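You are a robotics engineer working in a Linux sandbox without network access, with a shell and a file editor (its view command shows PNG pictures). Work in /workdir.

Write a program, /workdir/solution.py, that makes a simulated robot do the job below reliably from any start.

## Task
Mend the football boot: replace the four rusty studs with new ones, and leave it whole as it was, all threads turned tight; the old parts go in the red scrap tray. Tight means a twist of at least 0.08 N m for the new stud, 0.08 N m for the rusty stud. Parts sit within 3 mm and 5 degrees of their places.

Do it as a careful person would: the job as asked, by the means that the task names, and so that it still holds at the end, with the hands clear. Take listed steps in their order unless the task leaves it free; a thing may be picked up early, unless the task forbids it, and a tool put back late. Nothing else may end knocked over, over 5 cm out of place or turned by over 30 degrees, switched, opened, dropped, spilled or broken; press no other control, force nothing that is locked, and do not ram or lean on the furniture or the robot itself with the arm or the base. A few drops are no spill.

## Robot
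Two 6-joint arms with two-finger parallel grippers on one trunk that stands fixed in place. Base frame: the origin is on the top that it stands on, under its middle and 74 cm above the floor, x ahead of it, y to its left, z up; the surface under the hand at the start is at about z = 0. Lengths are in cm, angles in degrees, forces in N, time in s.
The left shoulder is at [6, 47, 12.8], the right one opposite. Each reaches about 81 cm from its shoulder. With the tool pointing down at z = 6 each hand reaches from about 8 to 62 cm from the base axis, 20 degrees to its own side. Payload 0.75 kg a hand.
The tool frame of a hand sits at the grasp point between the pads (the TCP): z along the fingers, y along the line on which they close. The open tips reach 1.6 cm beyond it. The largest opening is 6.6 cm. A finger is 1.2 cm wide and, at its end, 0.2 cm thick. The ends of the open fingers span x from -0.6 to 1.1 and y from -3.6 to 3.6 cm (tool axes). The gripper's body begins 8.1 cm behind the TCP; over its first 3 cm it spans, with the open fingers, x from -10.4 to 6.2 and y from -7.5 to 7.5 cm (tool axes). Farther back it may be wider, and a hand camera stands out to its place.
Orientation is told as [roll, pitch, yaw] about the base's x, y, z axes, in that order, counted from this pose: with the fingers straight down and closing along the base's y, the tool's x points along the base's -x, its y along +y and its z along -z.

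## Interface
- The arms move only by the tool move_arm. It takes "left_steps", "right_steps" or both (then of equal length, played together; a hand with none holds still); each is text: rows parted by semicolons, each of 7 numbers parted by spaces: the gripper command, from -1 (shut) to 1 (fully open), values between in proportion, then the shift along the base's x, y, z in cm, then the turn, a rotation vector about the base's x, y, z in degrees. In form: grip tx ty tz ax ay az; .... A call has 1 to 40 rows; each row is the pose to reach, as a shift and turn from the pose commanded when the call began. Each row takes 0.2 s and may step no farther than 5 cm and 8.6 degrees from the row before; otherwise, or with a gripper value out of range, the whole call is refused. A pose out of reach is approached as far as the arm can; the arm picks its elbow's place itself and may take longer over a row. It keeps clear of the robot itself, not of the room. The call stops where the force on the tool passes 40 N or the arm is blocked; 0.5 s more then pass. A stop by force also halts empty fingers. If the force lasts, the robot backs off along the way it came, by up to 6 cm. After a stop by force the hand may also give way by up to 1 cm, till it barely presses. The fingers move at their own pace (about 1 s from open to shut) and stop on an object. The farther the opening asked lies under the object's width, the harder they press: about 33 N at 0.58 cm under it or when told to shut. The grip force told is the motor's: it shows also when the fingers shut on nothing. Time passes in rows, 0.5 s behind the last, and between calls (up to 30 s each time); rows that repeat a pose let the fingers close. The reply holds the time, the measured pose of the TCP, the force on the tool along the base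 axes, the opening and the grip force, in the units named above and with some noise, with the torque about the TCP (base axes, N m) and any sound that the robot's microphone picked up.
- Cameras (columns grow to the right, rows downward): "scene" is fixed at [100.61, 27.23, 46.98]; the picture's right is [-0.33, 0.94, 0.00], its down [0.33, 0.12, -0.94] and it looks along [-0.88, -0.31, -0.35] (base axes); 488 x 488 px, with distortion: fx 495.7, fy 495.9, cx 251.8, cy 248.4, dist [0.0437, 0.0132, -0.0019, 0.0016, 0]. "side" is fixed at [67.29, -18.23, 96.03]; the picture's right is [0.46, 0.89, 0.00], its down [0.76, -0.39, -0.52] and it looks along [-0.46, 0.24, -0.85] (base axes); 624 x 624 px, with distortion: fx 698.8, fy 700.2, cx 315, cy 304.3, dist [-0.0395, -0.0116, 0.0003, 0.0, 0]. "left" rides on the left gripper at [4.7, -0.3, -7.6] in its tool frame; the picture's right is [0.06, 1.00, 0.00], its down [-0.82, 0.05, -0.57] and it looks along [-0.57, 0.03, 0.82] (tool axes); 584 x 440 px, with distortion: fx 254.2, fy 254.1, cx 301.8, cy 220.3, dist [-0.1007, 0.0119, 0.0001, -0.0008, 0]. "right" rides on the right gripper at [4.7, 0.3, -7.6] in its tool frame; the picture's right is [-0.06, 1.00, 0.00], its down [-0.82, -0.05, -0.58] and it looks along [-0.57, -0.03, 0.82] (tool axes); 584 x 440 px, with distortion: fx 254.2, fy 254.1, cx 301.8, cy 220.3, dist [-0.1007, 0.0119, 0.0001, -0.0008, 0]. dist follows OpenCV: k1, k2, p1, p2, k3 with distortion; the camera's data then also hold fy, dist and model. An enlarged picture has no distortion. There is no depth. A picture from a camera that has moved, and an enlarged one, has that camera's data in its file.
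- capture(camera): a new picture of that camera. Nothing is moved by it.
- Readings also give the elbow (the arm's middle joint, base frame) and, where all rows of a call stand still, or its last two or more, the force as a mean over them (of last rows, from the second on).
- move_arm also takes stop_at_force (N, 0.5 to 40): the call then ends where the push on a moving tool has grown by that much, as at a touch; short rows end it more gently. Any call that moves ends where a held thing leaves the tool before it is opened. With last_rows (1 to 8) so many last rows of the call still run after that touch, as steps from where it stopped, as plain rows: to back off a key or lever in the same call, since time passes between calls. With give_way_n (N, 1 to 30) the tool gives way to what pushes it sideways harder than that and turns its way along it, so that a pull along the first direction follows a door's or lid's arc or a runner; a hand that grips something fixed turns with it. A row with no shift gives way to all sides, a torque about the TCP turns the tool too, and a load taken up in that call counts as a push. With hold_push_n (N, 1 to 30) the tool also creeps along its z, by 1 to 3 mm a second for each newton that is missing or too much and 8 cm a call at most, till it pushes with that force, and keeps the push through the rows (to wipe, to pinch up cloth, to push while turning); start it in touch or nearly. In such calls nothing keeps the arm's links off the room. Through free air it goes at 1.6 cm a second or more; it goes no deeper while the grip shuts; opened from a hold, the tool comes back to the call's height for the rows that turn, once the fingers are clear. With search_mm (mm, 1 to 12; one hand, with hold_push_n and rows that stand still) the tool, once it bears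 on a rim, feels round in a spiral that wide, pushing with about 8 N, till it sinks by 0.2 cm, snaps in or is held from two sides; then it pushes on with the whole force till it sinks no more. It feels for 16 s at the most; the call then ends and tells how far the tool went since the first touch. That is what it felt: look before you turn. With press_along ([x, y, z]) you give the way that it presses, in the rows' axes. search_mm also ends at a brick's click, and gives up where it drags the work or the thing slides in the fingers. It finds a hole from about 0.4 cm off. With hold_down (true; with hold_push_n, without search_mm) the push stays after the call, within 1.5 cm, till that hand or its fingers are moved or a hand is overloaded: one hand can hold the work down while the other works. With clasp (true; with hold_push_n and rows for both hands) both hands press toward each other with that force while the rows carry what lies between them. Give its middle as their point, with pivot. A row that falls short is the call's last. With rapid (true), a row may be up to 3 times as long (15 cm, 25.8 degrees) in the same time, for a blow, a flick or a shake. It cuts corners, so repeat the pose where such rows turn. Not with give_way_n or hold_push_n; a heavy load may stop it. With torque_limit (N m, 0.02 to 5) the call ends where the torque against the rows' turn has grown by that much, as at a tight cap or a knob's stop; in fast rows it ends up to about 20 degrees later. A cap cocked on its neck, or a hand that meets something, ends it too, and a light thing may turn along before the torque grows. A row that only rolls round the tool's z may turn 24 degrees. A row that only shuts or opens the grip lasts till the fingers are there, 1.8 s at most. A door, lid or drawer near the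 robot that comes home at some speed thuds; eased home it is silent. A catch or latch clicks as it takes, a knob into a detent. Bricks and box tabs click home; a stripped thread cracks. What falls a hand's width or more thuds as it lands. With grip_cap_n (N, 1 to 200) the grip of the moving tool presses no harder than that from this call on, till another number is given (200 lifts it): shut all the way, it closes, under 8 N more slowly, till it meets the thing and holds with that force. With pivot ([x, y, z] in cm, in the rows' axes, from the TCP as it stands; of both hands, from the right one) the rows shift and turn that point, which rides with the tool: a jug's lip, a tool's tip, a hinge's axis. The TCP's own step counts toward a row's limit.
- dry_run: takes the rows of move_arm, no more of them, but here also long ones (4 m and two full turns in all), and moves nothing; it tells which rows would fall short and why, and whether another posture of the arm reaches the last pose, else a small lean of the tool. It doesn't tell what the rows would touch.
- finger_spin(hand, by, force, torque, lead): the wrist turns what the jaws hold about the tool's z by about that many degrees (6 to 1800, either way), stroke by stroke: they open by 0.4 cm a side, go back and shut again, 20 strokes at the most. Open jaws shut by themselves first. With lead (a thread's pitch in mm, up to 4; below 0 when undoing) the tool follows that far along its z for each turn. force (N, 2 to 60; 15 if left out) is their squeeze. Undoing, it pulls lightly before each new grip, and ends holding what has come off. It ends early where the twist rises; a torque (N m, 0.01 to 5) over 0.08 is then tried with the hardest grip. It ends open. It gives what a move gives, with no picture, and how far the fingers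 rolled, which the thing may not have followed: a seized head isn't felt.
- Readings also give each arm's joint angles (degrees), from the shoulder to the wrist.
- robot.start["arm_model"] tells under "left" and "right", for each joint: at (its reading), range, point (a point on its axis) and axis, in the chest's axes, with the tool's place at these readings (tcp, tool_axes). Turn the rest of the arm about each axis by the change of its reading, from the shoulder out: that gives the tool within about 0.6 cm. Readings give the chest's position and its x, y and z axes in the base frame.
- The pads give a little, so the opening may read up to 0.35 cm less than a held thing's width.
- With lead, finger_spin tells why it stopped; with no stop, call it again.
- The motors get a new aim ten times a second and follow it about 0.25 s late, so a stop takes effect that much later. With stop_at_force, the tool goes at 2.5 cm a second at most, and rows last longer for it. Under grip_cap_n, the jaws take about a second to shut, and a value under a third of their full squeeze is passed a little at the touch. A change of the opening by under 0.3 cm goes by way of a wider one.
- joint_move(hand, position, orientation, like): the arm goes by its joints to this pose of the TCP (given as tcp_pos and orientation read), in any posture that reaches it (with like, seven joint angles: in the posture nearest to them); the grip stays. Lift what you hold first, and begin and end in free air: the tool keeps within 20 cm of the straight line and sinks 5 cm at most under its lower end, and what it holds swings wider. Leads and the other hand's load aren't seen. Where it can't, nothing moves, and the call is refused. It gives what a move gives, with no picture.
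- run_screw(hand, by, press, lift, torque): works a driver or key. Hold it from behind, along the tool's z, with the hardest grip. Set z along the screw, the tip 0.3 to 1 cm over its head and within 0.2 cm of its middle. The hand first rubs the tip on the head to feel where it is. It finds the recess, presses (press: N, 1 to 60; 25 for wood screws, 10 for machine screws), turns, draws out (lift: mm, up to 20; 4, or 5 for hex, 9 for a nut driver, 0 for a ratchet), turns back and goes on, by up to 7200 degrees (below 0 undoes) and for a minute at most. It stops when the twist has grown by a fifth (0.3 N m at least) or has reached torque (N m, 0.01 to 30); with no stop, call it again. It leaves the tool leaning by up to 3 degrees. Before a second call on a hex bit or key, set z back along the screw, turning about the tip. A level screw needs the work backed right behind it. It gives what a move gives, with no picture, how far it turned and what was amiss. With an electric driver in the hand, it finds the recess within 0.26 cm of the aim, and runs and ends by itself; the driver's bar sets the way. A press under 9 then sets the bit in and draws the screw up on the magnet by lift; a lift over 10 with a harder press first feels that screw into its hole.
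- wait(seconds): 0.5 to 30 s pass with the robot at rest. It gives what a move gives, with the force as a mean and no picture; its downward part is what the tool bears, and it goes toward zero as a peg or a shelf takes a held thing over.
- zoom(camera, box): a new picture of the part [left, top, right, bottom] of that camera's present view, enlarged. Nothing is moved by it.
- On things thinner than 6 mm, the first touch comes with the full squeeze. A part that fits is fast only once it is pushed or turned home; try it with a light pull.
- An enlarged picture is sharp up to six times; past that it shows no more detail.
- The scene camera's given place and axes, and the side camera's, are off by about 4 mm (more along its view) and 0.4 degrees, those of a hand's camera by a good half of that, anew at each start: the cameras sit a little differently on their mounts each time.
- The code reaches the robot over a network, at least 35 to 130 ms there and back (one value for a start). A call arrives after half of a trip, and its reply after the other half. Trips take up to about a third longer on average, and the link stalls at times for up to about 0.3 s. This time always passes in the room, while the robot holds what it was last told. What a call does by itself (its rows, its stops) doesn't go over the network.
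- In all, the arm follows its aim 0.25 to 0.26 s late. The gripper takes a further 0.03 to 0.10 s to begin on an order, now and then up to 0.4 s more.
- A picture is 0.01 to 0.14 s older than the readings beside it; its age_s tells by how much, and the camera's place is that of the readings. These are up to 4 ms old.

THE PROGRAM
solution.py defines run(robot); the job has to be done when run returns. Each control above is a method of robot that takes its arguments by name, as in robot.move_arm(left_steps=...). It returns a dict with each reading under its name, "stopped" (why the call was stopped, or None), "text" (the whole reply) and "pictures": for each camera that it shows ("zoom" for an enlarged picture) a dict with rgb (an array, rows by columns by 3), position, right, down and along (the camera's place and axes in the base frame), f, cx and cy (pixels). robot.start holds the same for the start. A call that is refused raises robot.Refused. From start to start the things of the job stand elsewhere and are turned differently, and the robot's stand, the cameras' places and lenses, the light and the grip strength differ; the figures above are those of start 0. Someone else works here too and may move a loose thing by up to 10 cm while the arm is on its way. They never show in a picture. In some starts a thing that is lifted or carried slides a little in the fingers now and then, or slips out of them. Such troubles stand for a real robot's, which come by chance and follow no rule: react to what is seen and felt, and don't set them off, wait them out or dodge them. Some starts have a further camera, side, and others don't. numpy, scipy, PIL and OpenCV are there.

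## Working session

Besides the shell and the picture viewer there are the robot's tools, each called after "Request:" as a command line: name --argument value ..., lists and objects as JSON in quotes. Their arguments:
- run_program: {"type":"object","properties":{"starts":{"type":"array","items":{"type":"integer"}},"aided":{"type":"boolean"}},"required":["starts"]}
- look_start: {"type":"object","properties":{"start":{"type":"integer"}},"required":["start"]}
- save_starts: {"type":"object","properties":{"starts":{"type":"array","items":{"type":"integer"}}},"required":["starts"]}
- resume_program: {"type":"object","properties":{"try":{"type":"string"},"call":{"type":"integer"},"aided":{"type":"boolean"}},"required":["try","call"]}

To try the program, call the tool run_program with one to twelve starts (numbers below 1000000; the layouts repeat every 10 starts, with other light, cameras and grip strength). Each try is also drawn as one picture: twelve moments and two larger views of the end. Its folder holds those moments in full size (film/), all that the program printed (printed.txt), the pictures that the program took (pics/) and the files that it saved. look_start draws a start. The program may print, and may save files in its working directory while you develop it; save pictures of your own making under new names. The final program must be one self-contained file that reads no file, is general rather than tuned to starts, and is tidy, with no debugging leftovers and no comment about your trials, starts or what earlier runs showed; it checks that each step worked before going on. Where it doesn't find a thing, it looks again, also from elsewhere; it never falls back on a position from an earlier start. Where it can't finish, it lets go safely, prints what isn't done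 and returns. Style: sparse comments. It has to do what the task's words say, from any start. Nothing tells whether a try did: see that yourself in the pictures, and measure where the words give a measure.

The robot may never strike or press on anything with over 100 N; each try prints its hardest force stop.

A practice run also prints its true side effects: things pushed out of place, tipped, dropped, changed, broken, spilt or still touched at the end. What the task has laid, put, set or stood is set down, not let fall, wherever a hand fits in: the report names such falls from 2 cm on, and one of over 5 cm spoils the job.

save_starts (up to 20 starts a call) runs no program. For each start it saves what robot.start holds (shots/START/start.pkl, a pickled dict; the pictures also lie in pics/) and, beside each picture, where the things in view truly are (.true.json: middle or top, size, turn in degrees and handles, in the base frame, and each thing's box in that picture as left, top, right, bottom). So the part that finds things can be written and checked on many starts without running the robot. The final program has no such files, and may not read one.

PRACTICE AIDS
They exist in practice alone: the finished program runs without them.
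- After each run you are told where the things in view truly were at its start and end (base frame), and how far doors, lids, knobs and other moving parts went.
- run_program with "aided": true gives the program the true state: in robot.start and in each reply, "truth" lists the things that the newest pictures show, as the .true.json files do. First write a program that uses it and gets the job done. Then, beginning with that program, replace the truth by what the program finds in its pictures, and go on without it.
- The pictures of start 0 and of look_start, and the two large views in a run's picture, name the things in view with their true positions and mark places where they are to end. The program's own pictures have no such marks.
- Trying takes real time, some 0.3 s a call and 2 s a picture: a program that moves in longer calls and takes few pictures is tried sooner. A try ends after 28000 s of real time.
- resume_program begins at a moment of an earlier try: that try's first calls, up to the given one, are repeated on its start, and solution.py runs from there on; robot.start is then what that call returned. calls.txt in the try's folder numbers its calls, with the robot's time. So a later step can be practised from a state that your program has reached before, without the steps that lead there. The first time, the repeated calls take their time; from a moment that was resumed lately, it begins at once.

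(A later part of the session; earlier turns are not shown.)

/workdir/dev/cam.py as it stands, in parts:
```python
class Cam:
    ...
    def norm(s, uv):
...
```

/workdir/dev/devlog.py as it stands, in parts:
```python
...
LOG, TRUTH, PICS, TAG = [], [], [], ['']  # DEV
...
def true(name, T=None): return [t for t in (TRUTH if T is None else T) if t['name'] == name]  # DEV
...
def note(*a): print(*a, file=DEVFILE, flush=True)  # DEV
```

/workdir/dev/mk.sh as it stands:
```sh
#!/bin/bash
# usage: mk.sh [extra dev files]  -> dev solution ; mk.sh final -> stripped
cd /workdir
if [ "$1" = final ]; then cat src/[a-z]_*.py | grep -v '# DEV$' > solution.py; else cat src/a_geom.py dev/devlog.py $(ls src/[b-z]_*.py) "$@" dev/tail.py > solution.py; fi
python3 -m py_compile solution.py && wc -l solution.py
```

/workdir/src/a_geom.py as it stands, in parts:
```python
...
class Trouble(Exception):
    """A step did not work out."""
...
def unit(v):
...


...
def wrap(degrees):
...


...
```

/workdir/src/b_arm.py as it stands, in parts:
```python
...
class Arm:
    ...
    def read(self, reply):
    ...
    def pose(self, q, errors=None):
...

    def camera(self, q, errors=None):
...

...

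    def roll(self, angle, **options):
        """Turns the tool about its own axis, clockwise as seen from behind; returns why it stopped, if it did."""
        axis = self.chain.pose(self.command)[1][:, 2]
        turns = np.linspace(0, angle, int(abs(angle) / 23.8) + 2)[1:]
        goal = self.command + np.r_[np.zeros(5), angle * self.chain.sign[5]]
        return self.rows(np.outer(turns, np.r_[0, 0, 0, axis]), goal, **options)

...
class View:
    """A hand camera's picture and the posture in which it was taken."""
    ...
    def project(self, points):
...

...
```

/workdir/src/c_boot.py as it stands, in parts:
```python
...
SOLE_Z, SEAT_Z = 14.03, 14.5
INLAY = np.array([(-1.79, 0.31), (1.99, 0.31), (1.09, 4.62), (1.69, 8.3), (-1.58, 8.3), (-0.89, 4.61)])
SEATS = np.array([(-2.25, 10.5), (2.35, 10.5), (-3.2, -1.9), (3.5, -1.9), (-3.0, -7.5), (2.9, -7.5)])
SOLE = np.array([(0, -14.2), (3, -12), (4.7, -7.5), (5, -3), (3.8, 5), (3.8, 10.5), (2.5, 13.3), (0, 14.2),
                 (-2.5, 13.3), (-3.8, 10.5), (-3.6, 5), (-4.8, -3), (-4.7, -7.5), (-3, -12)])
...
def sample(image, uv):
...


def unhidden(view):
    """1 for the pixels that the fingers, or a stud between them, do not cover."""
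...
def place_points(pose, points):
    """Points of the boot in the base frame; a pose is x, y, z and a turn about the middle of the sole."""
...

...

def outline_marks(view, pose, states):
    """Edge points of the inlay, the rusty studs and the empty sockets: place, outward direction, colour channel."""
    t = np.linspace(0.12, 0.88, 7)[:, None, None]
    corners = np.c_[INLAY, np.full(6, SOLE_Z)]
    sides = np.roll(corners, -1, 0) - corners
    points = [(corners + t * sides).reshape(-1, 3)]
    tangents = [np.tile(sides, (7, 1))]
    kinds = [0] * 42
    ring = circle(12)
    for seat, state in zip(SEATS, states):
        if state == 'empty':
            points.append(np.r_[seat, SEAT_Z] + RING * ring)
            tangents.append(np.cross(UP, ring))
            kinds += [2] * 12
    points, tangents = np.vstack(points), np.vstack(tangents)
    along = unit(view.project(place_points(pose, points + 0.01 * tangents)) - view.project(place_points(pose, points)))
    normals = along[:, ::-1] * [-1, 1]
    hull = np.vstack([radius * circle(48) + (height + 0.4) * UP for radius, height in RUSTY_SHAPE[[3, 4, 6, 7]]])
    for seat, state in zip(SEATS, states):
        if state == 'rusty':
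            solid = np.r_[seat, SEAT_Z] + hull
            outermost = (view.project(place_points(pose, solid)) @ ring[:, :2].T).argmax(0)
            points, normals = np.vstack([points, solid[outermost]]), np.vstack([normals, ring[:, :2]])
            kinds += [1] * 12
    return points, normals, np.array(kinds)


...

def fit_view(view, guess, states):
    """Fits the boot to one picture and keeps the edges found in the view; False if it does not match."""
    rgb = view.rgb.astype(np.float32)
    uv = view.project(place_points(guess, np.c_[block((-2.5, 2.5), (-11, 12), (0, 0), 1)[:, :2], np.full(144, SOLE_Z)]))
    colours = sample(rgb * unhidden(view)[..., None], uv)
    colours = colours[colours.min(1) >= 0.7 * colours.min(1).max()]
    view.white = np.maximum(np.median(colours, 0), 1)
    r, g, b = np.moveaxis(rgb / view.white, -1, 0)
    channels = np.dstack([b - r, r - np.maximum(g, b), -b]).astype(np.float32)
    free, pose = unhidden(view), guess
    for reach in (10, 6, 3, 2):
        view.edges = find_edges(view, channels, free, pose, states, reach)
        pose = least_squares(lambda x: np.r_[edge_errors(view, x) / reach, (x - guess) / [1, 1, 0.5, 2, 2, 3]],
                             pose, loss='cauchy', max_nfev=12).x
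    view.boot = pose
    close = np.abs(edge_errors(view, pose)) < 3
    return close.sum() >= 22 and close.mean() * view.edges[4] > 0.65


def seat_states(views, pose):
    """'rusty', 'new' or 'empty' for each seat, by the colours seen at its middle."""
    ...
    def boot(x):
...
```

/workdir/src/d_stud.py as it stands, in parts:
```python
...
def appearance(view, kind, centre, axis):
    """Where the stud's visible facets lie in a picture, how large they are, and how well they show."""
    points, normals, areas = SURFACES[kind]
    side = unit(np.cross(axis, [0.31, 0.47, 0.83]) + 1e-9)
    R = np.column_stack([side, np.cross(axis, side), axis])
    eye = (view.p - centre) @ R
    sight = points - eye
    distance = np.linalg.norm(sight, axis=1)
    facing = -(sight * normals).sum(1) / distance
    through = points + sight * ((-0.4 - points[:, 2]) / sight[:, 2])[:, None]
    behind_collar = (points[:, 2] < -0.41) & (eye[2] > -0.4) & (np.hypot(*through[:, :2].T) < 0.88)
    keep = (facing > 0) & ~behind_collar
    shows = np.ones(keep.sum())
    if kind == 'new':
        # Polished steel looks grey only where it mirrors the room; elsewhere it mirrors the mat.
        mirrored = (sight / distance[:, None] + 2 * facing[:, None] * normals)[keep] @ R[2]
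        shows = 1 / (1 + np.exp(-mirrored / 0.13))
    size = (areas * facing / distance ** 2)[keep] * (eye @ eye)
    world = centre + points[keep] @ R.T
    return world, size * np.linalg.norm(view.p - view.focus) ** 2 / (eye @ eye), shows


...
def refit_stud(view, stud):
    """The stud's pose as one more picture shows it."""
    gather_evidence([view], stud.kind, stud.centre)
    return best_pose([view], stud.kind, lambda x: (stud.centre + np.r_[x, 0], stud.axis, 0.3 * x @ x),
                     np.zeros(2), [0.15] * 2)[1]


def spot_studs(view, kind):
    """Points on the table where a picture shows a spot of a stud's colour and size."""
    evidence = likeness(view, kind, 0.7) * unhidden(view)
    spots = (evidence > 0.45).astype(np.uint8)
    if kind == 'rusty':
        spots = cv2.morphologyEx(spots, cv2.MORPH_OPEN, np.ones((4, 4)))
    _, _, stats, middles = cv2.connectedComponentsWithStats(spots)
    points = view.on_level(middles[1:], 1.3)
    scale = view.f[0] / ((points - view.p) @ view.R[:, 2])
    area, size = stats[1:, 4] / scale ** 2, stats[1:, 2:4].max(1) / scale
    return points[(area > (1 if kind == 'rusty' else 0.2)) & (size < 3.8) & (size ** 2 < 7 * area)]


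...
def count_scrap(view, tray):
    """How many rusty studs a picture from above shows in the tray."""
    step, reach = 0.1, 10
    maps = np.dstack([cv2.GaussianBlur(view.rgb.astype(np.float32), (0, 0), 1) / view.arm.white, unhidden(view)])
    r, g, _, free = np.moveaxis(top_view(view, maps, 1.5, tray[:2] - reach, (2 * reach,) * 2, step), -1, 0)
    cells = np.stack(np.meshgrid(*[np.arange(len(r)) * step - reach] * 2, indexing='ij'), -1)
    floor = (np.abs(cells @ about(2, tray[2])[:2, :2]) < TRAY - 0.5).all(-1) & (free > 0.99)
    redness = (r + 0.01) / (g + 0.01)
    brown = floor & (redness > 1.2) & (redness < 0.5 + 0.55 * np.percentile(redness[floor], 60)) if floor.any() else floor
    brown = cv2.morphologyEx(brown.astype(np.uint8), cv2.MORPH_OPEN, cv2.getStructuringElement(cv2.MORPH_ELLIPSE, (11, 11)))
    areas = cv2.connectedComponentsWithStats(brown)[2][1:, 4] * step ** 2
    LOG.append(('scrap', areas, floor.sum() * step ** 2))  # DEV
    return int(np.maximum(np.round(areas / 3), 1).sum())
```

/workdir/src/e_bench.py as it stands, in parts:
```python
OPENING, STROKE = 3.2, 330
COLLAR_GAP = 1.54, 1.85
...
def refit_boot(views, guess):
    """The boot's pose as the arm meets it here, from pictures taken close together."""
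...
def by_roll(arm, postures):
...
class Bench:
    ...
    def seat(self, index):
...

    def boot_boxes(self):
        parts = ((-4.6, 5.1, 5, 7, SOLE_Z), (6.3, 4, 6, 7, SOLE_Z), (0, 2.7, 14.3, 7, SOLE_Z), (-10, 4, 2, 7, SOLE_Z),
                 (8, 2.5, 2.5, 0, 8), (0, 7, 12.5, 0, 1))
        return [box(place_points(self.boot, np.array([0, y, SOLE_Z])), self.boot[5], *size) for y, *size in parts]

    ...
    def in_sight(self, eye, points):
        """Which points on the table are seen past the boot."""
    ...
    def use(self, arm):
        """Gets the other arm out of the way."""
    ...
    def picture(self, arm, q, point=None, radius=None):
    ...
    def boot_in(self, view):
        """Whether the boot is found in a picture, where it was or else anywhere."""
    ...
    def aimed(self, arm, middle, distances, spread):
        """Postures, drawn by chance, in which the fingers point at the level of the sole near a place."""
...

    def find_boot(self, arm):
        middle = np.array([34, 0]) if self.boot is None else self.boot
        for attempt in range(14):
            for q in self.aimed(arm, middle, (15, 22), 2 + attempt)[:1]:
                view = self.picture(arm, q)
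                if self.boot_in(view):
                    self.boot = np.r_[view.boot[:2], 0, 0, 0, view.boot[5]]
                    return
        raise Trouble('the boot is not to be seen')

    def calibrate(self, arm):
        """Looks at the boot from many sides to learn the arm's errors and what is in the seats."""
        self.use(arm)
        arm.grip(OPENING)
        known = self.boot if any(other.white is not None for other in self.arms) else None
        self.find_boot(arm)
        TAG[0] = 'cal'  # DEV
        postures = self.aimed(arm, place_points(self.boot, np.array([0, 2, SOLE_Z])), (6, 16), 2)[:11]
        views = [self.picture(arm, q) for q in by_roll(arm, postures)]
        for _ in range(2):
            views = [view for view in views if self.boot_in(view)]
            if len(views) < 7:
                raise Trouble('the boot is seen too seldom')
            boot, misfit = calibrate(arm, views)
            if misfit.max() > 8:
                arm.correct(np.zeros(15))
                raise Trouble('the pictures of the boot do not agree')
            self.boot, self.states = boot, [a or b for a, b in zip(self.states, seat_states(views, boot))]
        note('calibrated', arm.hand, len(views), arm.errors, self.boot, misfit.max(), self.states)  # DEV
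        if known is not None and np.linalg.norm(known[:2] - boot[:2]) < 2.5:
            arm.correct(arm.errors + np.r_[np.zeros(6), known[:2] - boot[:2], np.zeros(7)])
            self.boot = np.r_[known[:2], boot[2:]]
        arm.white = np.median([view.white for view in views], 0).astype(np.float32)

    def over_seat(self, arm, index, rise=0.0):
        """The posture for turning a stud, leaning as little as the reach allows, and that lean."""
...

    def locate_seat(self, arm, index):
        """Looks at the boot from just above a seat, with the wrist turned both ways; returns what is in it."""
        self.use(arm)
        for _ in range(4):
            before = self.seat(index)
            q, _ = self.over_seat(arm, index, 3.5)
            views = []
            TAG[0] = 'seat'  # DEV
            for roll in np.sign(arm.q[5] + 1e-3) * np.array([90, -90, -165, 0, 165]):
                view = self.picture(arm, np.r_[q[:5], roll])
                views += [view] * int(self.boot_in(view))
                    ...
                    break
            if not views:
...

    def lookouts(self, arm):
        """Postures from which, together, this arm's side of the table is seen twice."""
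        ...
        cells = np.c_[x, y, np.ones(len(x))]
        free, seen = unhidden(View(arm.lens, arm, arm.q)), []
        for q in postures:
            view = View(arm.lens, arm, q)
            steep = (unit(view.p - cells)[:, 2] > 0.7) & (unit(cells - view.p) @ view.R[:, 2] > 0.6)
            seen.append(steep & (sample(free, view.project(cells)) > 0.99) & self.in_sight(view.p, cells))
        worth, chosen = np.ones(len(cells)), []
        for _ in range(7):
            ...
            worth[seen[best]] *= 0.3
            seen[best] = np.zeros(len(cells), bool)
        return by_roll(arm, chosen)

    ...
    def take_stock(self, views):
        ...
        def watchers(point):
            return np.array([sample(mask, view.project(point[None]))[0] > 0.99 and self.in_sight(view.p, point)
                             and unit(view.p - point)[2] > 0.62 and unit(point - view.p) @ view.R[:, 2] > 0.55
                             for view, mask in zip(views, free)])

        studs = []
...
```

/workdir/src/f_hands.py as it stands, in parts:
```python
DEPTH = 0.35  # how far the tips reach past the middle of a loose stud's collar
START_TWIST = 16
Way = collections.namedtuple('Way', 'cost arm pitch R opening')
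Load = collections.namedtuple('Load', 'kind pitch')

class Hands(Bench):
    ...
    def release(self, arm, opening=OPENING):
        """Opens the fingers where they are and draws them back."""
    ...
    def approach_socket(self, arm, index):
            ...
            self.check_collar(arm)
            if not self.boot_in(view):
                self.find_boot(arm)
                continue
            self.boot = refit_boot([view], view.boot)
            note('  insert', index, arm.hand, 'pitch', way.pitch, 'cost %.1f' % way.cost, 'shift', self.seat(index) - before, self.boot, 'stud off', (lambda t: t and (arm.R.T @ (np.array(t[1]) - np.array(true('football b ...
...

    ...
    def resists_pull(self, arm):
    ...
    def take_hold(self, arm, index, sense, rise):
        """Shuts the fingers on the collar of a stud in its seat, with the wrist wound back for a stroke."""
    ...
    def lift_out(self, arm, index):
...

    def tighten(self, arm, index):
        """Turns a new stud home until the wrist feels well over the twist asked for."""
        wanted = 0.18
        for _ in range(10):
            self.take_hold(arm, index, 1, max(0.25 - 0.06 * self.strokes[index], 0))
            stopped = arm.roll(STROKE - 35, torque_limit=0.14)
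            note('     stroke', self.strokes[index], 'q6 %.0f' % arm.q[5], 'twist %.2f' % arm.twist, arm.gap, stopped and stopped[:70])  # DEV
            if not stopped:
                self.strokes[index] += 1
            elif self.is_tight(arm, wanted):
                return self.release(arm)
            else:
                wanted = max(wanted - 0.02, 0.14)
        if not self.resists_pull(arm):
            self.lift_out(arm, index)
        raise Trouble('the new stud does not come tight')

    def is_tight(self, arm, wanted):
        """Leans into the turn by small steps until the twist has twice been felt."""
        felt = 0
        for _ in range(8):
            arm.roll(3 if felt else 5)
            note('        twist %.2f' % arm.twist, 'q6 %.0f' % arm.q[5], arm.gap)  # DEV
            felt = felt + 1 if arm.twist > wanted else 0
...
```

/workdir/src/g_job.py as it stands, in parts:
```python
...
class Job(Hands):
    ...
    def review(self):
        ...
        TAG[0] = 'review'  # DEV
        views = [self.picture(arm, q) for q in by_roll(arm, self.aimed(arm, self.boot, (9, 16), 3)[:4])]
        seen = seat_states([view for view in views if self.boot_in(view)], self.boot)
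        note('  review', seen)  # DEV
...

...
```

```bash
cd /workdir; python3 - <<'E'
def rep(a,b):
    global s
    assert s.count(a)==1,(s.count(a),a); s=s.replace(a,b)
s=open('src/c_boot.py').read()
rep("""def outline_marks(view, pose, states):
    \"\"\"Edge points of the inlay, the rusty studs and the empty sockets: place, outward direction, colour channel.\"\"\"
    t = np.linspace(0.12, 0.88, 7)[:, None, None]
    corners = np.c_[INLAY, np.full(6, SOLE_Z)]
    sides = np.roll(corners, -1, 0) - corners
    points = [(corners + t * sides).reshape(-1, 3)]
    tangents = [np.tile(sides, (7, 1))]
    kinds = [0] * 42
""","""def edge_points(outline, count):
    \"\"\"So many points on each side of an outline on the sole, and the side's direction at each.\"\"\"
    corners = np.c_[outline, np.full(len(outline), SOLE_Z)]
    sides = np.roll(corners, -1, 0) - corners
    return (corners + np.linspace(0.12, 0.88, count)[:, None, None] * sides).reshape(-1, 3), np.tile(sides, (count, 1))


def outline_marks(view, pose, states):
    \"\"\"Edge points of the inlay, the rusty studs and the empty sockets: place, outward direction, colour channel.\"\"\"
    points, tangents = ([part] for part in edge_points(INLAY, 7))
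    kinds = [0] * len(points[0])
""")
rep("def fit_view(view, guess, states):","def fit_view(view, guess, states, fewest=22):")
rep("close.sum() >= 22 and","close.sum() >= fewest and")
s+='''

def shows(view, points, free=None):
    """Which points a picture shows past the fingers."""
    free = unhidden(view) if free is None else free
    return (sample(free, view.project(points)) > 0.99) & (unit(points - view.p) @ view.R[:, 2] > 0.57)


def would_show(arm, postures, points):
    free = unhidden(View(arm.lens, arm, arm.q))
    return np.array([shows(View(arm.lens, arm, q), points, free) for q in postures]).reshape(-1, len(points))
'''
open('src/c_boot.py','w').write(s)

s=open('src/e_bench.py').read()
a=s.index("    def find_boot(self"); b=s.index("    def calibrate(self")
s=s[:a]+'''    def find_boot(self, arm):
        """Looks for the boot until a picture shows it from toe to heel."""
        guess = np.array([34, 0, 0, 0, 0, 0]) if self.boot is None else self.boot
        outline = edge_points(SOLE, 2)[0]
        for attempt in range(14):
            postures = self.aimed(arm, guess, (13, 22), 6)[:60]
            middle = guess + np.r_[self.random.normal(0, 0.5 * attempt, 2), np.zeros(4)]
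            shares = would_show(arm, postures, place_points(middle, outline * [1.5, 1.15, 1])).mean(1)
            view = self.picture(arm, postures[shares.argmax()])
            found = self.boot_in(view)  # DEV
            note('  find boot', arm.hand, '%.2f' % shares.max(), found and (view.boot, shows(view, place_points(view.boot, outline)).mean()))  # DEV
            if self.boot_in(view):
                guess = np.r_[view.boot[:2], 0, 0, 0, view.boot[5]]
                if shows(view, place_points(view.boot, outline)).mean() > (0.9 if self.boot is None else 0.6):
                    self.boot = guess
                    return
        raise Trouble('the boot is not to be seen')

'''+s[b:]
rep("""        self.find_boot(arm)
        TAG[0] = 'cal'  # DEV
        postures = self.aimed(arm, place_points(self.boot, np.array([0, 2, SOLE_Z])), (6, 16), 2)[:11]
""","""        self.boot = known
        TAG[0] = 'find'  # DEV
        self.find_boot(arm)
        TAG[0] = 'cal'  # DEV
        postures = self.aimed(arm, place_points(self.boot, np.array([0, 2, SOLE_Z])), (6, 16), 2)[:40]
        postures = postures[would_show(arm, postures, self.inlay()).mean(1) > 0.6][:11]
""")
rep("if misfit.max() > 8:","if misfit.max() > 3:")
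rep("""    def boot_boxes(self):""","""    def inlay(self):
        return place_points(self.boot, edge_points(INLAY, 7)[0])

    def boot_boxes(self):""")
a=s.index("    def locate_seat(self"); b=s.index("    def lookouts(self")
s=s[:a]+'''    def seat_lookouts(self, arm, index):
        """Postures just above a seat that show the inlay, with the wrist turned two ways if that can be."""
        postures = np.array([np.r_[self.over_seat(arm, index, rise)[0][:5], roll]
                             for rise in (3.5, 6.5, 10) for roll in range(-165, 166, 15)])
        shares = would_show(arm, postures, self.inlay()).mean(1)
        worth = shares - 0.05 * (arm.pose(postures)[0][:, 2] - SEAT_Z)
        first = np.argmax(worth - (shares < 0.7))
        others = (np.abs(wrap(postures[:, 5] - postures[first, 5])) > 100) & (shares >= 0.7)
        return by_roll(arm, postures[[first] + [np.argmax(worth + 9 * others)] * int(others.any())])

    def locate_seat(self, arm, index):
        """Finds where a seat is for this arm; returns what is in it."""
        self.use(arm)
        TAG[0] = 'seat'  # DEV
        for _ in range(4):
            before = self.seat(index)
            views = [self.picture(arm, q) for q in self.seat_lookouts(arm, index)]
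            views = [view for view in views if self.boot_in(view)]
            if not views:
                self.find_boot(arm)
                continue
            if np.hypot(*(views[0].boot - views[-1].boot)[:2]) > 0.8:
                views = views[-1:]
            self.boot = refit_boot(views, views[-1].boot)
            note('  seat', index, arm.hand, len(views), self.boot, seat_states(views, self.boot)[index], [(t['centre'], t['yaw']) for t in true('football boot')])  # DEV
            if np.linalg.norm(self.seat(index) - before) < 1.5:
                return seat_states(views, self.boot)[index]
        raise Trouble('the boot cannot be placed exactly')

'''+s[b:]
rep("""        free, seen = unhidden(View(arm.lens, arm, arm.q)), []
        for q in postures:
            view = View(arm.lens, arm, q)
            steep = (unit(view.p - cells)[:, 2] > 0.7) & (unit(cells - view.p) @ view.R[:, 2] > 0.6)
            seen.append(steep & (sample(free, view.project(cells)) > 0.99) & self.in_sight(view.p, cells))
""","""        eyes = [arm.camera(q)[0] for q in postures]
        seen = would_show(arm, postures, cells)
        seen &= [(unit(eye - cells)[:, 2] > 0.7) & self.in_sight(eye, cells) for eye in eyes]
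""")
rep("            seen[best] = np.zeros(len(cells), bool)\n","            seen[best] = False\n")
rep("""            return np.array([sample(mask, view.project(point[None]))[0] > 0.99 and self.in_sight(view.p, point)
                             and unit(view.p - point)[2] > 0.62 and unit(point - view.p) @ view.R[:, 2] > 0.55
                             for view, mask in zip(views, free)])
""","""            return np.array([shows(view, point[None], mask)[0] and self.in_sight(view.p, point)
                             and unit(view.p - point)[2] > 0.62 for view, mask in zip(views, free)])
""")
open('src/e_bench.py','w').write(s)

s=open('src/b_arm.py').read()
rep("def roll(self, angle, **options):","def roll(self, angle, step=23.8, **options):")
rep("int(abs(angle) / 23.8)","int(abs(angle) / step)")
open('src/b_arm.py','w').write(s)

s=open('src/d_stud.py').read()
s=s.replace("shows","visible")
rep("and how well they show","and how well they show")
s=s.replace("one more picture visible it","one more picture shows it").replace("a picture visible a spot","a picture shows a spot").replace("from above visible in the tray","from above shows in the tray")
open('src/d_stud.py','w').write(s)

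s=open('src/f_hands.py').read()
rep("""            if not self.boot_in(view):
                self.find_boot(arm)
                continue
""","""            if not (self.boot_in(view) or fit_view(view, self.boot, self.states, fewest=8)):
                self.find_boot(arm)
                continue
""")
a=s.index("    def tighten(self")
s=s[:a]+'''    def tighten(self, arm, index):
        """Turns a new stud home until the wrist feels well over the twist asked for."""
        for _ in range(11):
            self.take_hold(arm, index, 1, max(0.25 - 0.06 * self.strokes[index], 0))
            stopped = arm.roll(STROKE - 30, 23.8 if self.strokes[index] < 5 else 10, torque_limit=TIGHT)
            note('     stroke', self.strokes[index], 'q6 %.0f' % arm.q[5], 'twist %.2f' % arm.twist, arm.gap, stopped and stopped[:70])  # DEV
            if not stopped:
                self.strokes[index] += 1
            elif self.is_tight(arm):
                return self.release(arm)
        if not self.resists_pull(arm) and arm.gap > 0.4:
            self.lift_out(arm, index)
        raise Trouble('the new stud does not come tight')

    def is_tight(self, arm):
        """Leans into the turn by small steps until the twist has twice been felt."""
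        felt = 0
        while felt < 2 and COLLAR_GAP[0] < arm.gap < COLLAR_GAP[1] and arm.q[5] * arm.chain.sign[5] < STROKE / 2:
            arm.roll(2 if felt else 4)
            note('        twist %.2f' % arm.twist, 'q6 %.0f' % arm.q[5], arm.gap)  # DEV
            felt = felt + 1 if arm.twist > TIGHT else 0
        return felt == 2 and arm.gap > COLLAR_GAP[0]
'''
rep("START_TWIST = 16\n","START_TWIST = 16\nTIGHT = 0.13  # N m\n")
open('src/f_hands.py','w').write(s)

s=open('src/g_job.py').read()
rep("""        views = [self.picture(arm, q) for q in by_roll(arm, self.aimed(arm, self.boot, (9, 16), 3)[:4])]
""","""        postures = self.aimed(arm, self.boot, (8, 15), 4)[:60]
        points = np.vstack([self.inlay()[:6]] + [self.seat(index) for index in range(len(SEATS))])
        postures = postures[np.argsort(-would_show(arm, postures, points).sum(1))[:3]]
        views = [self.picture(arm, q) for q in by_roll(arm, postures)]
""")
open('src/g_job.py','w').write(s)
E
grep -n visible src/d_stud.py | head -20; grep -n "shows\b" dev/lib.py; dev/mk.sh; cat > dev/sum.sh <<'E'
#!/bin/bash
# summary of dev logs
for d in "$@"; do echo "== $d"; grep -E 'TROUBLE|BUMP|by hub|calibrated|  pick|  insert|lowered|  count|review|set down.*tilt 90' $d/dev.txt | sed -E 's/calibrated (left|right) ([0-9]+) \[[^]]*\]/cal \1 \2/; s/np.float64//g; s/array//g' | cut -c1-${W:-170}; done
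E
chmod +x dev/sum.sh
```

```text
57:    """Where the stud's visible facets lie in a picture, how large they are, and how well they show."""
68:    visible = np.ones(keep.sum())
72:        visible = 1 / (1 + np.exp(-mirrored / 0.13))
75:    return world, size * np.linalg.norm(view.p - view.focus) ** 2 / (eye @ eye), visible
82:        world, size, visible = appearance(view, kind, centre, axis)
84:        score += (size * free * visible * (2 * seen - visible)).sum()
85:        most += (size * free * visible ** 2).sum()
122:        centre = 2 * blob - np.mean([(size * visible) @ world / (size * visible).sum() for world, size, visible in parts], 0)
1647 solution.py
```

Request:
run_program --starts '[20,21,22,23,24,25,26,27,28,29]' --aided true

```text
start 20: the program ran to its end; ended at 1314 s after 973 calls; force stops 0; side effects: none; picture: runs/025_start20/film.png
truly, at the start (base frame, cm): new stud middle [20.9, 24.9, 1.1], turned 39.0 degrees; new stud middle [34.4, 9.8, 15.1], turned -90.0 degrees; new stud middle [38.3, 25.2, 1.1], turned -61.0 degrees; new stud middle [37.7, 16.6, 1.1], turned -144.0 degrees; new stud middle [29.0, -8.2, 15.1], turned -90.0 degrees; new stud middle [40.6, 32.3, 1.1], turned 68.0 degrees; rusty stud middle [29.8, 9.8, 14.9], turned -90.0 degrees; rusty stud middle [28.8, -2.6, 14.9], turned -90.0 degrees; rusty stud middle [35.5, -2.6, 14.9], turned -90.0 degrees; rusty stud middle [34.9, -8.2, 14.9], turned -90.0 degrees; scrap top [29.2, -26.3, 0.4], turned -83.0 degrees; football boot middle [32.0, -0.7, 7.3], turned -90.0 degrees; red scrap tray middle [29.2, -26.3, 1.2], turned -83.0 degrees; stud board middle [31.0, 27.8, 0.9], turned -90.0 degrees
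truly, at the end (base frame, cm): new stud middle [28.8, -2.6, 15.1], turned -86.0 degrees; new stud middle [34.4, 9.8, 15.1], turned -90.0 degrees; new stud middle [35.5, -2.6, 15.1], turned -64.0 degrees; new stud middle [34.9, -8.2, 15.1], turned -160.0 degrees; new stud middle [29.0, -8.2, 15.1], turned -90.0 degrees; new stud middle [29.8, 9.8, 15.1], turned -36.0 degrees; rusty stud middle [29.4, -27.7, 1.3], turned -121.0 degrees; rusty stud middle [29.1, -24.8, 1.3], turned 11.0 degrees; rusty stud middle [29.8, -30.3, 1.3], turned -17.0 degrees; rusty stud middle [28.7, -21.9, 1.3], turned 179.0 degrees; scrap top [29.2, -26.3, 0.4], turned -83.0 degrees; stud board middle [31.0, 27.8, 0.9], turned -90.0 degrees; red scrap tray middle [29.2, -26.3, 1.2], turned -83.0 degrees
Set a new stud into an empty socket. Not yet: the socket cannot be placed exactly.
The boot is mended.

start 21: the program ran to its end; ended at 1062 s after 728 calls; force stops 0; side effects: none; picture: runs/025_start21/film.png
truly, at the start (base frame, cm): new stud middle [49.1, 12.7, 1.1], turned 155.0 degrees; new stud middle [39.3, 14.8, 15.1], turned -90.0 degrees; new stud middle [46.8, 36.3, 1.1], turned -33.0 degrees; new stud middle [49.7, 19.1, 1.1], turned 111.0 degrees; new stud middle [34.0, -3.2, 15.1], turned -90.0 degrees; new stud middle [41.9, 32.5, 2.0], turned -160.0 degrees; rusty stud middle [34.7, 14.8, 14.9], turned -90.0 degrees; rusty stud middle [33.8, 2.4, 14.9], turned -90.0 degrees; rusty stud middle [40.5, 2.4, 14.9], turned -90.0 degrees; rusty stud middle [39.9, -3.2, 14.9], turned -90.0 degrees; scrap top [40.2, -26.4, 0.4], turned -78.0 degrees; football boot middle [37.0, 4.3, 7.3], turned -90.0 degrees; red scrap tray middle [40.2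, -26.4, 1.2], turned -78.0 degrees; stud board middle [36.0, 32.8, 0.9], turned -90.0 degrees
truly, at the end (base frame, cm): new stud middle [49.1, 12.7, 1.1], turned 155.0 degrees; new stud middle [39.3, 14.8, 15.1], turned -90.0 degrees; new stud middle [33.8, 2.4, 15.1], turned 175.0 degrees; new stud middle [49.7, 19.1, 1.1], turned 111.0 degrees; new stud middle [34.0, -3.2, 15.1], turned -90.0 degrees; new stud middle [17.7, 13.8, 1.1], turned 124.0 degrees; rusty stud middle [40.9, -28.2, 1.2], turned -121.0 degrees; rusty stud middle [39.9, -24.9, 1.3], turned -106.0 degrees; rusty stud middle [41.0, -30.2, 1.3], turned -30.0 degrees; rusty stud middle [39.2, -22.1, 1.3], turned 180.0 degrees; scrap top [40.4, -26.3, 0.4], turned -78.0 degrees; stud board middle [36.0, 32.8, 0.9], turned -90.0 degrees; red scrap tray middle [40.4, -26.3, 1.2], turned -78.0 degrees
Set a new stud into an empty socket. Not yet: the socket is out of reach.
Set a new stud into an empty socket. Not yet: a new stud lies where the fingers cannot take it.
Set a new stud into an empty socket. Not yet: a new stud lies where the fingers cannot take it.
Set a new stud into an empty socket. Not yet: a new stud lies where the fingers cannot take it.
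Set a new stud into an empty socket. Not yet: a new stud lies where the fingers cannot take it.
Set a new stud into an empty socket. Not yet: a new stud lies where the fingers cannot take it.
Set a new stud into an empty socket. Not yet: a new stud lies where the fingers cannot take it.
Not done: Set a new stud into an empty socket.

start 22: the program ran to its end; ended at 1464 s after 1214 calls; force stops 0; side effects: none; picture: runs/025_start22/film.png
truly, at the start (base frame, cm): new stud middle [39.2, 30.2, 1.1], turned -97.0 degrees; new stud middle [34.4, 9.8, 15.1], turned -90.0 degrees; new stud middle [44.8, 3.6, 1.1], turned 134.0 degrees; new stud middle [43.1, 24.1, 1.1], turned 146.0 degrees; new stud middle [29.0, -8.2, 15.1], turned -90.0 degrees; new stud middle [35.2, 39.8, 1.1], turned -97.0 degrees; rusty stud middle [29.8, 9.8, 14.9], turned -90.0 degrees; rusty stud middle [28.8, -2.6, 14.9], turned -90.0 degrees; rusty stud middle [35.5, -2.6, 14.9], turned -90.0 degrees; rusty stud middle [34.9, -8.2, 14.9], turned -90.0 degrees; scrap top [28.7, -24.5, 0.4], turned -89.0 degrees; football boot middle [32.0, -0.7, 7.3], turned -90.0 degrees; red scrap tray middle [28.7, -24.5, 1.2], turned -89.0 degrees; stud board middle [31.0, 27.8, 0.9], turned -90.0 degrees
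truly, at the end (base frame, cm): new stud middle [29.7, 9.8, 15.1], turned 144.0 degrees; new stud middle [34.3, 9.8, 15.1], turned -90.0 degrees; new stud middle [34.9, -8.2, 15.1], turned 87.0 degrees; new stud middle [28.8, -2.6, 15.1], turned -93.0 degrees; new stud middle [29.0, -8.2, 15.1], turned -90.0 degrees; new stud middle [35.5, -2.6, 15.1], turned 108.0 degrees; rusty stud middle [28.9, -25.8, 1.3], turned -46.0 degrees; rusty stud middle [28.8, -22.9, 1.3], turned 175.0 degrees; rusty stud middle [28.9, -28.5, 1.3], turned -18.0 degrees; rusty stud middle [28.6, -20.2, 1.3], turned -30.0 degrees; scrap top [28.8, -24.4, 0.4], turned -89.0 degrees; stud board middle [31.0, 27.8, 0.9], turned -90.0 degrees; red scrap tray middle [28.8, -24.4, 1.2], turned -89.0 degrees
Bring a rusty stud to the tray. Not yet: no loose rusty stud is to be seen.
Bring a rusty stud to the tray. Not yet: no loose rusty stud is to be seen.
Bring a rusty stud to the tray. Not yet: no loose rusty stud is to be seen.
Bring a rusty stud to the tray. Not yet: no loose rusty stud is to be seen.
Bring a rusty stud to the tray. Not yet: no loose rusty stud is to be seen.
Bring a rusty stud to the tray. Not yet: no loose rusty stud is to be seen.
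Bring a rusty stud to the tray. Not yet: no loose rusty stud is to be seen.
Not done: Bring a rusty stud to the tray.

start 23: the program ran to its end; ended at 1113 s after 806 calls; force stops 0; side effects: none; picture: runs/025_start23/film.png
truly, at the start (base frame, cm): new stud middle [39.2, 40.7, 1.1], turned -119.0 degrees; new stud middle [34.4, 9.8, 15.1], turned -90.0 degrees; new stud middle [35.5, 17.2, 1.1], turned 30.0 degrees; new stud middle [39.0, 18.4, 1.1], turned -176.0 degrees; new stud middle [29.0, -8.2, 15.1], turned -90.0 degrees; new stud middle [44.3, -6.2, 1.1], turned -15.0 degrees; rusty stud middle [29.8, 9.8, 14.9], turned -90.0 degrees; rusty stud middle [28.8, -2.6, 14.9], turned -90.0 degrees; rusty stud middle [35.5, -2.6, 14.9], turned -90.0 degrees; rusty stud middle [34.9, -8.2, 14.9], turned -90.0 degrees; scrap top [28.4, -26.9, 0.4], turned -79.0 degrees; football boot middle [32.0, -0.7, 7.3], turned -90.0 degrees; stud board middle [31.0, 27.8, 0.9], turned -90.0 degrees; red scrap tray middle [28.4, -26.9, 1.2], turned -79.0 degrees
truly, at the end (base frame, cm): new stud middle [29.7, 9.8, 15.1], turned 118.0 degrees; new stud middle [34.3, 9.8, 15.1], turned -90.0 degrees; new stud middle [35.5, -2.6, 15.1], turned -33.0 degrees; new stud middle [28.8, -2.6, 15.1], turned 134.0 degrees; new stud middle [29.0, -8.2, 15.1], turned -90.0 degrees; new stud middle [34.9, -8.2, 15.1], turned -62.0 degrees; rusty stud middle [28.7, -28.1, 1.3], turned -137.0 degrees; rusty stud middle [28.1, -25.5, 1.3], turned 177.0 degrees; rusty stud middle [29.1, -31.0, 1.3], turned -1.0 degrees; rusty stud middle [27.5, -22.7, 1.3], turned -176.0 degrees; scrap top [28.6, -26.8, 0.4], turned -79.0 degrees; stud board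 middle [31.0, 27.8, 0.9], turned -90.0 degrees; red scrap tray middle [28.6, -26.8, 1.2], turned -79.0 degrees
The boot is mended.

start 24: the program ran to its end; ended at 1316 s after 1048 calls; force stops 1, the hardest at 40 N; side effects: none; picture: runs/025_start24/film.png
truly, at the start (base frame, cm): new stud middle [43.9, 28.6, 1.1], turned 97.0 degrees; new stud middle [39.3, 14.8, 15.1], turned -90.0 degrees; new stud middle [42.7, 19.5, 0.9], turned -151.0 degrees; new stud middle [26.4, 28.6, 0.9], turned 91.0 degrees; new stud middle [34.0, -3.2, 15.1], turned -90.0 degrees; new stud middle [48.5, 24.6, 1.1], turned -2.0 degrees; rusty stud middle [34.7, 14.8, 14.9], turned -90.0 degrees; rusty stud middle [33.8, 2.4, 14.9], turned -90.0 degrees; rusty stud middle [40.5, 2.4, 14.9], turned -90.0 degrees; rusty stud middle [39.9, -3.2, 14.9], turned -90.0 degrees; scrap top [39.9, -25.2, 0.4], turned -87.0 degrees; football boot middle [37.0, 4.3, 7.3], turned -90.0 degrees; stud board middle [36.0, 32.8, 0.9], turned -90.0 degrees; red scrap tray middle [39.9, -25.2, 1.2], turned -87.0 degrees
truly, at the end (base frame, cm): new stud middle [40.5, 2.4, 15.1], turned -122.0 degrees; new stud middle [39.3, 14.8, 15.1], turned -90.0 degrees; new stud middle [42.7, 19.5, 0.9], turned -151.0 degrees; new stud middle [34.7, 14.8, 15.1], turned -3.0 degrees; new stud middle [34.1, -3.2, 15.1], turned -90.0 degrees; new stud middle [33.8, 2.4, 15.1], turned 176.0 degrees; rusty stud middle [39.8, -27.2, 1.2], turned -116.0 degrees; rusty stud middle [39.8, -23.7, 1.3], turned -167.0 degrees; rusty stud middle [40.0, -29.5, 1.3], turned -105.0 degrees; rusty stud middle [39.6, -21.2, 1.3], turned -161.0 degrees; scrap top [40.0, -25.2, 0.4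], turned -87.0 degrees; stud board middle [36.0, 32.8, 0.9], turned -90.0 degrees; red scrap tray middle [40.0, -25.2, 1.2], turned -87.0 degrees
Unscrew a rusty stud. Not yet: the stud has slipped out of the fingers.
Unscrew a rusty stud. Not yet: the right arm stopped (right hand): the held thing left the tool; the commanded pose is now the measured one.
Unscrew a rusty stud. Not yet: the stud has slipped out of the fingers.
Turn a new stud tight. Not yet: the left arm stopped (left hand): the force on the tool passed its limit at 40 N (the readings are from after the stop); the commanded pose is now the measured one.
Set a new stud into an empty socket. Not yet: a new stud lies where the fingers cannot take it.
Set a new stud into an empty socket. Not yet: a new stud lies where the fingers cannot take it.
Set a new stud into an empty socket. Not yet: a new stud lies where the fingers cannot take it.
Set a new stud into an empty socket. Not yet: a new stud lies where the fingers cannot take it.
Set a new stud into an empty socket. Not yet: a new stud lies where the fingers cannot take it.
Set a new stud into an empty socket. Not yet: a new stud lies where the fingers cannot take it.
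Set a new stud into an empty socket. Not yet: a new stud lies where the fingers cannot take it.
Not done: Set a new stud into an empty socket.

start 25: the program ran to its end; ended at 1601 s after 1326 calls; force stops 0; side effects: none; picture: runs/025_start25/film.png
truly, at the start (base frame, cm): new stud middle [37.0, 41.4, 1.1], turned -39.0 degrees; new stud middle [34.3, 9.8, 15.1], turned -90.0 degrees; new stud middle [18.7, 33.1, 1.1], turned 178.0 degrees; new stud middle [50.0, 26.2, 0.9], turned 169.0 degrees; new stud middle [29.0, -8.2, 15.1], turned -90.0 degrees; new stud middle [43.5, 5.3, 1.1], turned -18.0 degrees; rusty stud middle [29.7, 9.8, 14.9], turned -90.0 degrees; rusty stud middle [28.8, -2.6, 14.9], turned -90.0 degrees; rusty stud middle [35.5, -2.6, 14.9], turned -90.0 degrees; rusty stud middle [34.9, -8.2, 14.9], turned -90.0 degrees; scrap top [35.5, -29.8, 0.4], turned -97.0 degrees; football boot middle [32.0, -0.7, 7.3], turned -90.0 degrees; stud board middle [41.0, 29.3, 0.9], turned -95.0 degrees; red scrap tray middle [35.5, -29.8, 1.2], turned -97.0 degrees
truly, at the end (base frame, cm): new stud middle [29.8, 9.8, 15.1], turned -162.0 degrees; new stud middle [34.4, 9.8, 15.1], turned -90.0 degrees; new stud middle [28.8, -2.6, 15.1], turned -79.0 degrees; new stud middle [34.9, -8.2, 15.1], turned -2.0 degrees; new stud middle [29.0, -8.2, 15.1], turned -90.0 degrees; new stud middle [35.5, -2.6, 15.1], turned -36.0 degrees; rusty stud middle [35.3, -31.4, 1.3], turned -149.0 degrees; rusty stud middle [35.7, -28.5, 1.3], turned -79.0 degrees; rusty stud middle [34.9, -33.9, 1.3], turned -31.0 degrees; rusty stud middle [36.0, -25.7, 1.3], turned 164.0 degrees; scrap top [35.6, -29.9, 0.4], turned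 -97.0 degrees; red scrap tray middle [35.6, -29.9, 1.2], turned -97.0 degrees; stud board middle [41.0, 29.3, 0.9], turned -95.0 degrees
Set a new stud into an empty socket. Not yet: the socket cannot be placed exactly.
Bring a rusty stud to the tray. Not yet: no loose rusty stud is to be seen.
Bring a rusty stud to the tray. Not yet: no loose rusty stud is to be seen.
Bring a rusty stud to the tray. Not yet: no loose rusty stud is to be seen.
Bring a rusty stud to the tray. Not yet: no loose rusty stud is to be seen.
Bring a rusty stud to the tray. Not yet: no loose rusty stud is to be seen.
Bring a rusty stud to the tray. Not yet: no loose rusty stud is to be seen.
Bring a rusty stud to the tray. Not yet: no loose rusty stud is to be seen.
Not done: Bring a rusty stud to the tray.

start 26: the program ran to its end; ended at 1257 s after 977 calls; force stops 0; side effects: none; picture: runs/025_start26/film.png
truly, at the start (base frame, cm): new stud middle [36.9, 33.8, 2.0], turned 152.0 degrees; new stud middle [34.3, 9.8, 15.1], turned -90.0 degrees; new stud middle [41.5, 22.9, 1.1], turned 146.0 degrees; new stud middle [43.1, 12.8, 1.1], turned 65.0 degrees; new stud middle [29.0, -8.2, 15.1], turned -90.0 degrees; new stud middle [41.9, 4.8, 1.1], turned -105.0 degrees; rusty stud middle [29.7, 9.8, 14.9], turned -90.0 degrees; rusty stud middle [28.8, -2.6, 14.9], turned -90.0 degrees; rusty stud middle [35.5, -2.6, 14.9], turned -90.0 degrees; rusty stud middle [34.9, -8.2, 14.9], turned -90.0 degrees; scrap top [29.8, -32.0, 0.4], turned -84.0 degrees; football boot middle [32.0, -0.7, 7.3], turned -90.0 degrees; stud board middle [31.0, 27.8, 0.9], turned -90.0 degrees; red scrap tray middle [29.8, -32.0, 1.2], turned -84.0 degrees
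truly, at the end (base frame, cm): new stud middle [29.8, 9.8, 15.1], turned 4.0 degrees; new stud middle [34.4, 9.8, 15.1], turned -90.0 degrees; new stud middle [28.9, -2.6, 15.1], turned 6.0 degrees; new stud middle [35.6, -2.6, 15.1], turned 121.0 degrees; new stud middle [29.1, -8.2, 15.1], turned -90.0 degrees; new stud middle [35.0, -8.2, 15.1], turned -31.0 degrees; rusty stud middle [29.8, -33.7, 1.3], turned -131.0 degrees; rusty stud middle [29.5, -30.8, 1.3], turned -78.0 degrees; rusty stud middle [30.1, -36.3, 1.3], turned -16.0 degrees; rusty stud middle [29.0, -28.1, 1.3], turned 180.0 degrees; scrap top [29.9, -32.1, 0.4], turned -84.0 degrees; red scrap tray middle [29.9, -32.1, 1.2], turned -84.0 degrees; stud board middle [31.0, 27.8, 0.9], turned -90.0 degrees
Set a new stud into an empty socket. Not yet: the socket is out of reach.
The boot is mended.

start 27: the program ran to its end; ended at 2376 s after 1890 calls; force stops 0; side effects: fb worn3 was dropped, not set down; picture: runs/025_start27/film.png
truly, at the start (base frame, cm): new stud middle [42.9, 35.4, 1.1], turned 155.0 degrees; new stud middle [34.4, 9.8, 15.1], turned -90.0 degrees; new stud middle [35.2, 41.8, 1.1], turned -53.0 degrees; new stud middle [40.5, 16.9, 1.1], turned 142.0 degrees; new stud middle [29.0, -8.2, 15.1], turned -90.0 degrees; new stud middle [45.4, 8.7, 1.1], turned 70.0 degrees; rusty stud middle [29.8, 9.8, 14.9], turned -90.0 degrees; rusty stud middle [28.8, -2.6, 14.9], turned -90.0 degrees; rusty stud middle [35.5, -2.6, 14.9], turned -90.0 degrees; rusty stud middle [34.9, -8.2, 14.9], turned -90.0 degrees; scrap top [32.0, -33.3, 0.4], turned -112.0 degrees; football boot middle [32.0, -0.7, 7.3], turned -90.0 degrees; stud board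 middle [31.0, 27.8, 0.9], turned -90.0 degrees; red scrap tray middle [32.0, -33.3, 1.2], turned -112.0 degrees
truly, at the end (base frame, cm): new stud middle [48.7, 27.5, 1.1], turned 166.0 degrees; new stud middle [34.4, 9.8, 15.1], turned -90.0 degrees; new stud middle [29.8, 9.8, 15.1], turned 177.0 degrees; new stud middle [35.5, -2.6, 15.1], turned -180.0 degrees; new stud middle [29.0, -8.2, 15.1], turned -90.0 degrees; new stud middle [28.8, -2.6, 15.1], turned 82.0 degrees; rusty stud middle [31.5, -34.5, 1.3], turned -150.0 degrees; rusty stud middle [32.6, -31.9, 1.3], turned -77.0 degrees; rusty stud middle [30.4, -37.0, 1.3], turned -46.0 degrees; rusty stud middle [38.7, -15.1, 0.9], turned 101.0 degrees; scrap top [32.1, -33.2, 0.4], turned -112.0 degrees; red scrap tray middle [32.1, -33.2, 1.2], turned -112.0 degrees; stud board middle [31.0, 27.8, 0.9], turned -90.0 degrees
Unscrew a rusty stud. Not yet: the tray is not where it was seen.
Bring a rusty stud to the tray. Not yet: the tray is not where it was seen.
Bring a rusty stud to the tray. Not yet: the tray is not where it was seen.
Bring a rusty stud to the tray. Not yet: the tray is not where it was seen.
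Bring a rusty stud to the tray. Not yet: the tray is not where it was seen.
Bring a rusty stud to the tray. Not yet: the tray is not where it was seen.
Bring a rusty stud to the tray. Not yet: the right arm stopped (right hand): the held thing left the tool; the commanded pose is now the measured one.
Bring a rusty stud to the tray. Not yet: no loose rusty stud is to be seen.
Set a new stud into an empty socket. Not yet: the stud is no longer where it was seen.
Set a new stud into an empty socket. Not yet: the socket cannot be placed exactly.
Set a new stud into an empty socket. Not yet: the socket cannot be placed exactly.
Set a new stud into an empty socket. Not yet: the socket cannot be placed exactly.
Set a new stud into an empty socket. Not yet: the socket cannot be placed exactly.
Set a new stud into an empty socket. Not yet: the socket cannot be placed exactly.
Set a new stud into an empty socket. Not yet: the socket is out of reach.
Not done: Bring a rusty stud to the tray. Set a new stud into an empty socket.

start 28: the program ran to its end; ended at 1204 s after 945 calls; force stops 0; side effects: none; picture: runs/025_start28/film.png
truly, at the start (base frame, cm): new stud middle [44.5, 25.3, 1.1], turned 13.0 degrees; new stud middle [34.4, 9.8, 15.1], turned -90.0 degrees; new stud middle [39.7, 34.8, 1.1], turned 142.0 degrees; new stud middle [40.6, 28.6, 0.9], turned 97.0 degrees; new stud middle [29.0, -8.2, 15.1], turned -90.0 degrees; new stud middle [39.1, 23.1, 0.9], turned -85.0 degrees; rusty stud middle [29.8, 9.8, 14.9], turned -90.0 degrees; rusty stud middle [28.8, -2.6, 14.9], turned -90.0 degrees; rusty stud middle [35.5, -2.6, 14.9], turned -90.0 degrees; rusty stud middle [34.9, -8.2, 14.9], turned -90.0 degrees; scrap top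 [35.0, -28.3, 0.4], turned -70.0 degrees; football boot middle [32.0, -0.7, 7.3], turned -90.0 degrees; stud board middle [31.0, 27.8, 0.9], turned -90.0 degrees; red scrap tray middle [35.0, -28.3, 1.2], turned -70.0 degrees
truly, at the end (base frame, cm): new stud middle [35.3, -2.7, 15.1], turned -129.0 degrees; new stud middle [34.3, 9.7, 15.1], turned -91.0 degrees; new stud middle [28.6, -2.6, 15.1], turned 1.0 degrees; new stud middle [29.7, 9.8, 15.1], turned -168.0 degrees; new stud middle [28.7, -8.2, 15.1], turned -91.0 degrees; new stud middle [34.6, -8.3, 15.1], turned 57.0 degrees; rusty stud middle [36.0, -30.1, 1.2], turned -135.0 degrees; rusty stud middle [34.6, -27.1, 1.3], turned -77.0 degrees; rusty stud middle [36.4, -32.4, 1.3], turned -1.0 degrees; rusty stud middle [33.5, -24.5, 1.3], turned -179.0 degrees; scrap top [35.2, -28.3, 0.4], turned -70.0 degrees; red scrap tray middle [35.2, -28.3, 1.2], turned -70.0 degrees; stud board middle [31.0, 27.8, 0.9], turned -90.0 degrees
Set a new stud into an empty socket. Not yet: the stud does not find the socket.
The boot is mended.

start 29: the program ran to its end; ended at 1382 s after 1002 calls; force stops 1, the hardest at 40 N; side effects: none; picture: runs/025_start29/film.png
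truly, at the start (base frame, cm): new stud middle [41.8, 13.3, 1.1], turned -18.0 degrees; new stud middle [34.3, 9.8, 15.1], turned -90.0 degrees; new stud middle [40.2, 36.8, 1.1], turned -66.0 degrees; new stud middle [42.7, 24.6, 1.1], turned 176.0 degrees; new stud middle [29.0, -8.2, 15.1], turned -90.0 degrees; new stud middle [20.2, 24.5, 1.1], turned -167.0 degrees; rusty stud middle [29.7, 9.8, 14.9], turned -90.0 degrees; rusty stud middle [28.8, -2.6, 14.9], turned -90.0 degrees; rusty stud middle [35.5, -2.6, 14.9], turned -90.0 degrees; rusty stud middle [34.9, -8.2, 14.9], turned -90.0 degrees; scrap top [36.2, -24.4, 0.4], turned -89.0 degrees; football boot middle [32.0, -0.7, 7.3], turned -90.0 degrees; stud board middle [31.0, 27.8, 0.9], turned -90.0 degrees; red scrap tray middle [36.2, -24.4, 1.2], turned -89.0 degrees
truly, at the end (base frame, cm): new stud middle [48.8, 27.7, 1.1], turned 147.0 degrees; new stud middle [34.3, 9.8, 15.1], turned -90.0 degrees; new stud middle [28.8, -2.6, 15.1], turned 128.0 degrees; new stud middle [35.5, -2.6, 15.1], turned 38.0 degrees; new stud middle [29.0, -8.2, 15.1], turned -90.0 degrees; new stud middle [29.7, 9.8, 15.1], turned 144.0 degrees; rusty stud middle [36.3, -25.7, 1.3], turned -108.0 degrees; rusty stud middle [36.3, -22.9, 1.3], turned -153.0 degrees; rusty stud middle [36.4, -28.5, 1.3], turned -15.0 degrees; rusty stud middle [36.1, -20.1, 1.3], turned 150.0 degrees; scrap top [36.3, -24.3, 0.4], turned -89.0 degrees; stud board middle [31.0, 27.8, 0.9], turned -90.0 degrees; red scrap tray middle [36.3, -24.3, 1.2], turned -89.0 degrees
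Set a new stud into an empty socket. Not yet: the socket cannot be placed exactly.
Set a new stud into an empty socket. Not yet: the socket is out of reach.
Set a new stud into an empty socket. Not yet: a new stud lies where the fingers cannot take it.
Set a new stud into an empty socket. Not yet: a new stud lies where the fingers cannot take it.
Set a new stud into an empty socket. Not yet: a new stud lies where the fingers cannot take it.
Set a new stud into an empty socket. Not yet: a new stud lies where the fingers cannot take it.
Set a new stud into an empty socket. Not yet: a new stud lies where the fingers cannot take it.
Not done: Set a new stud into an empty socket.
```

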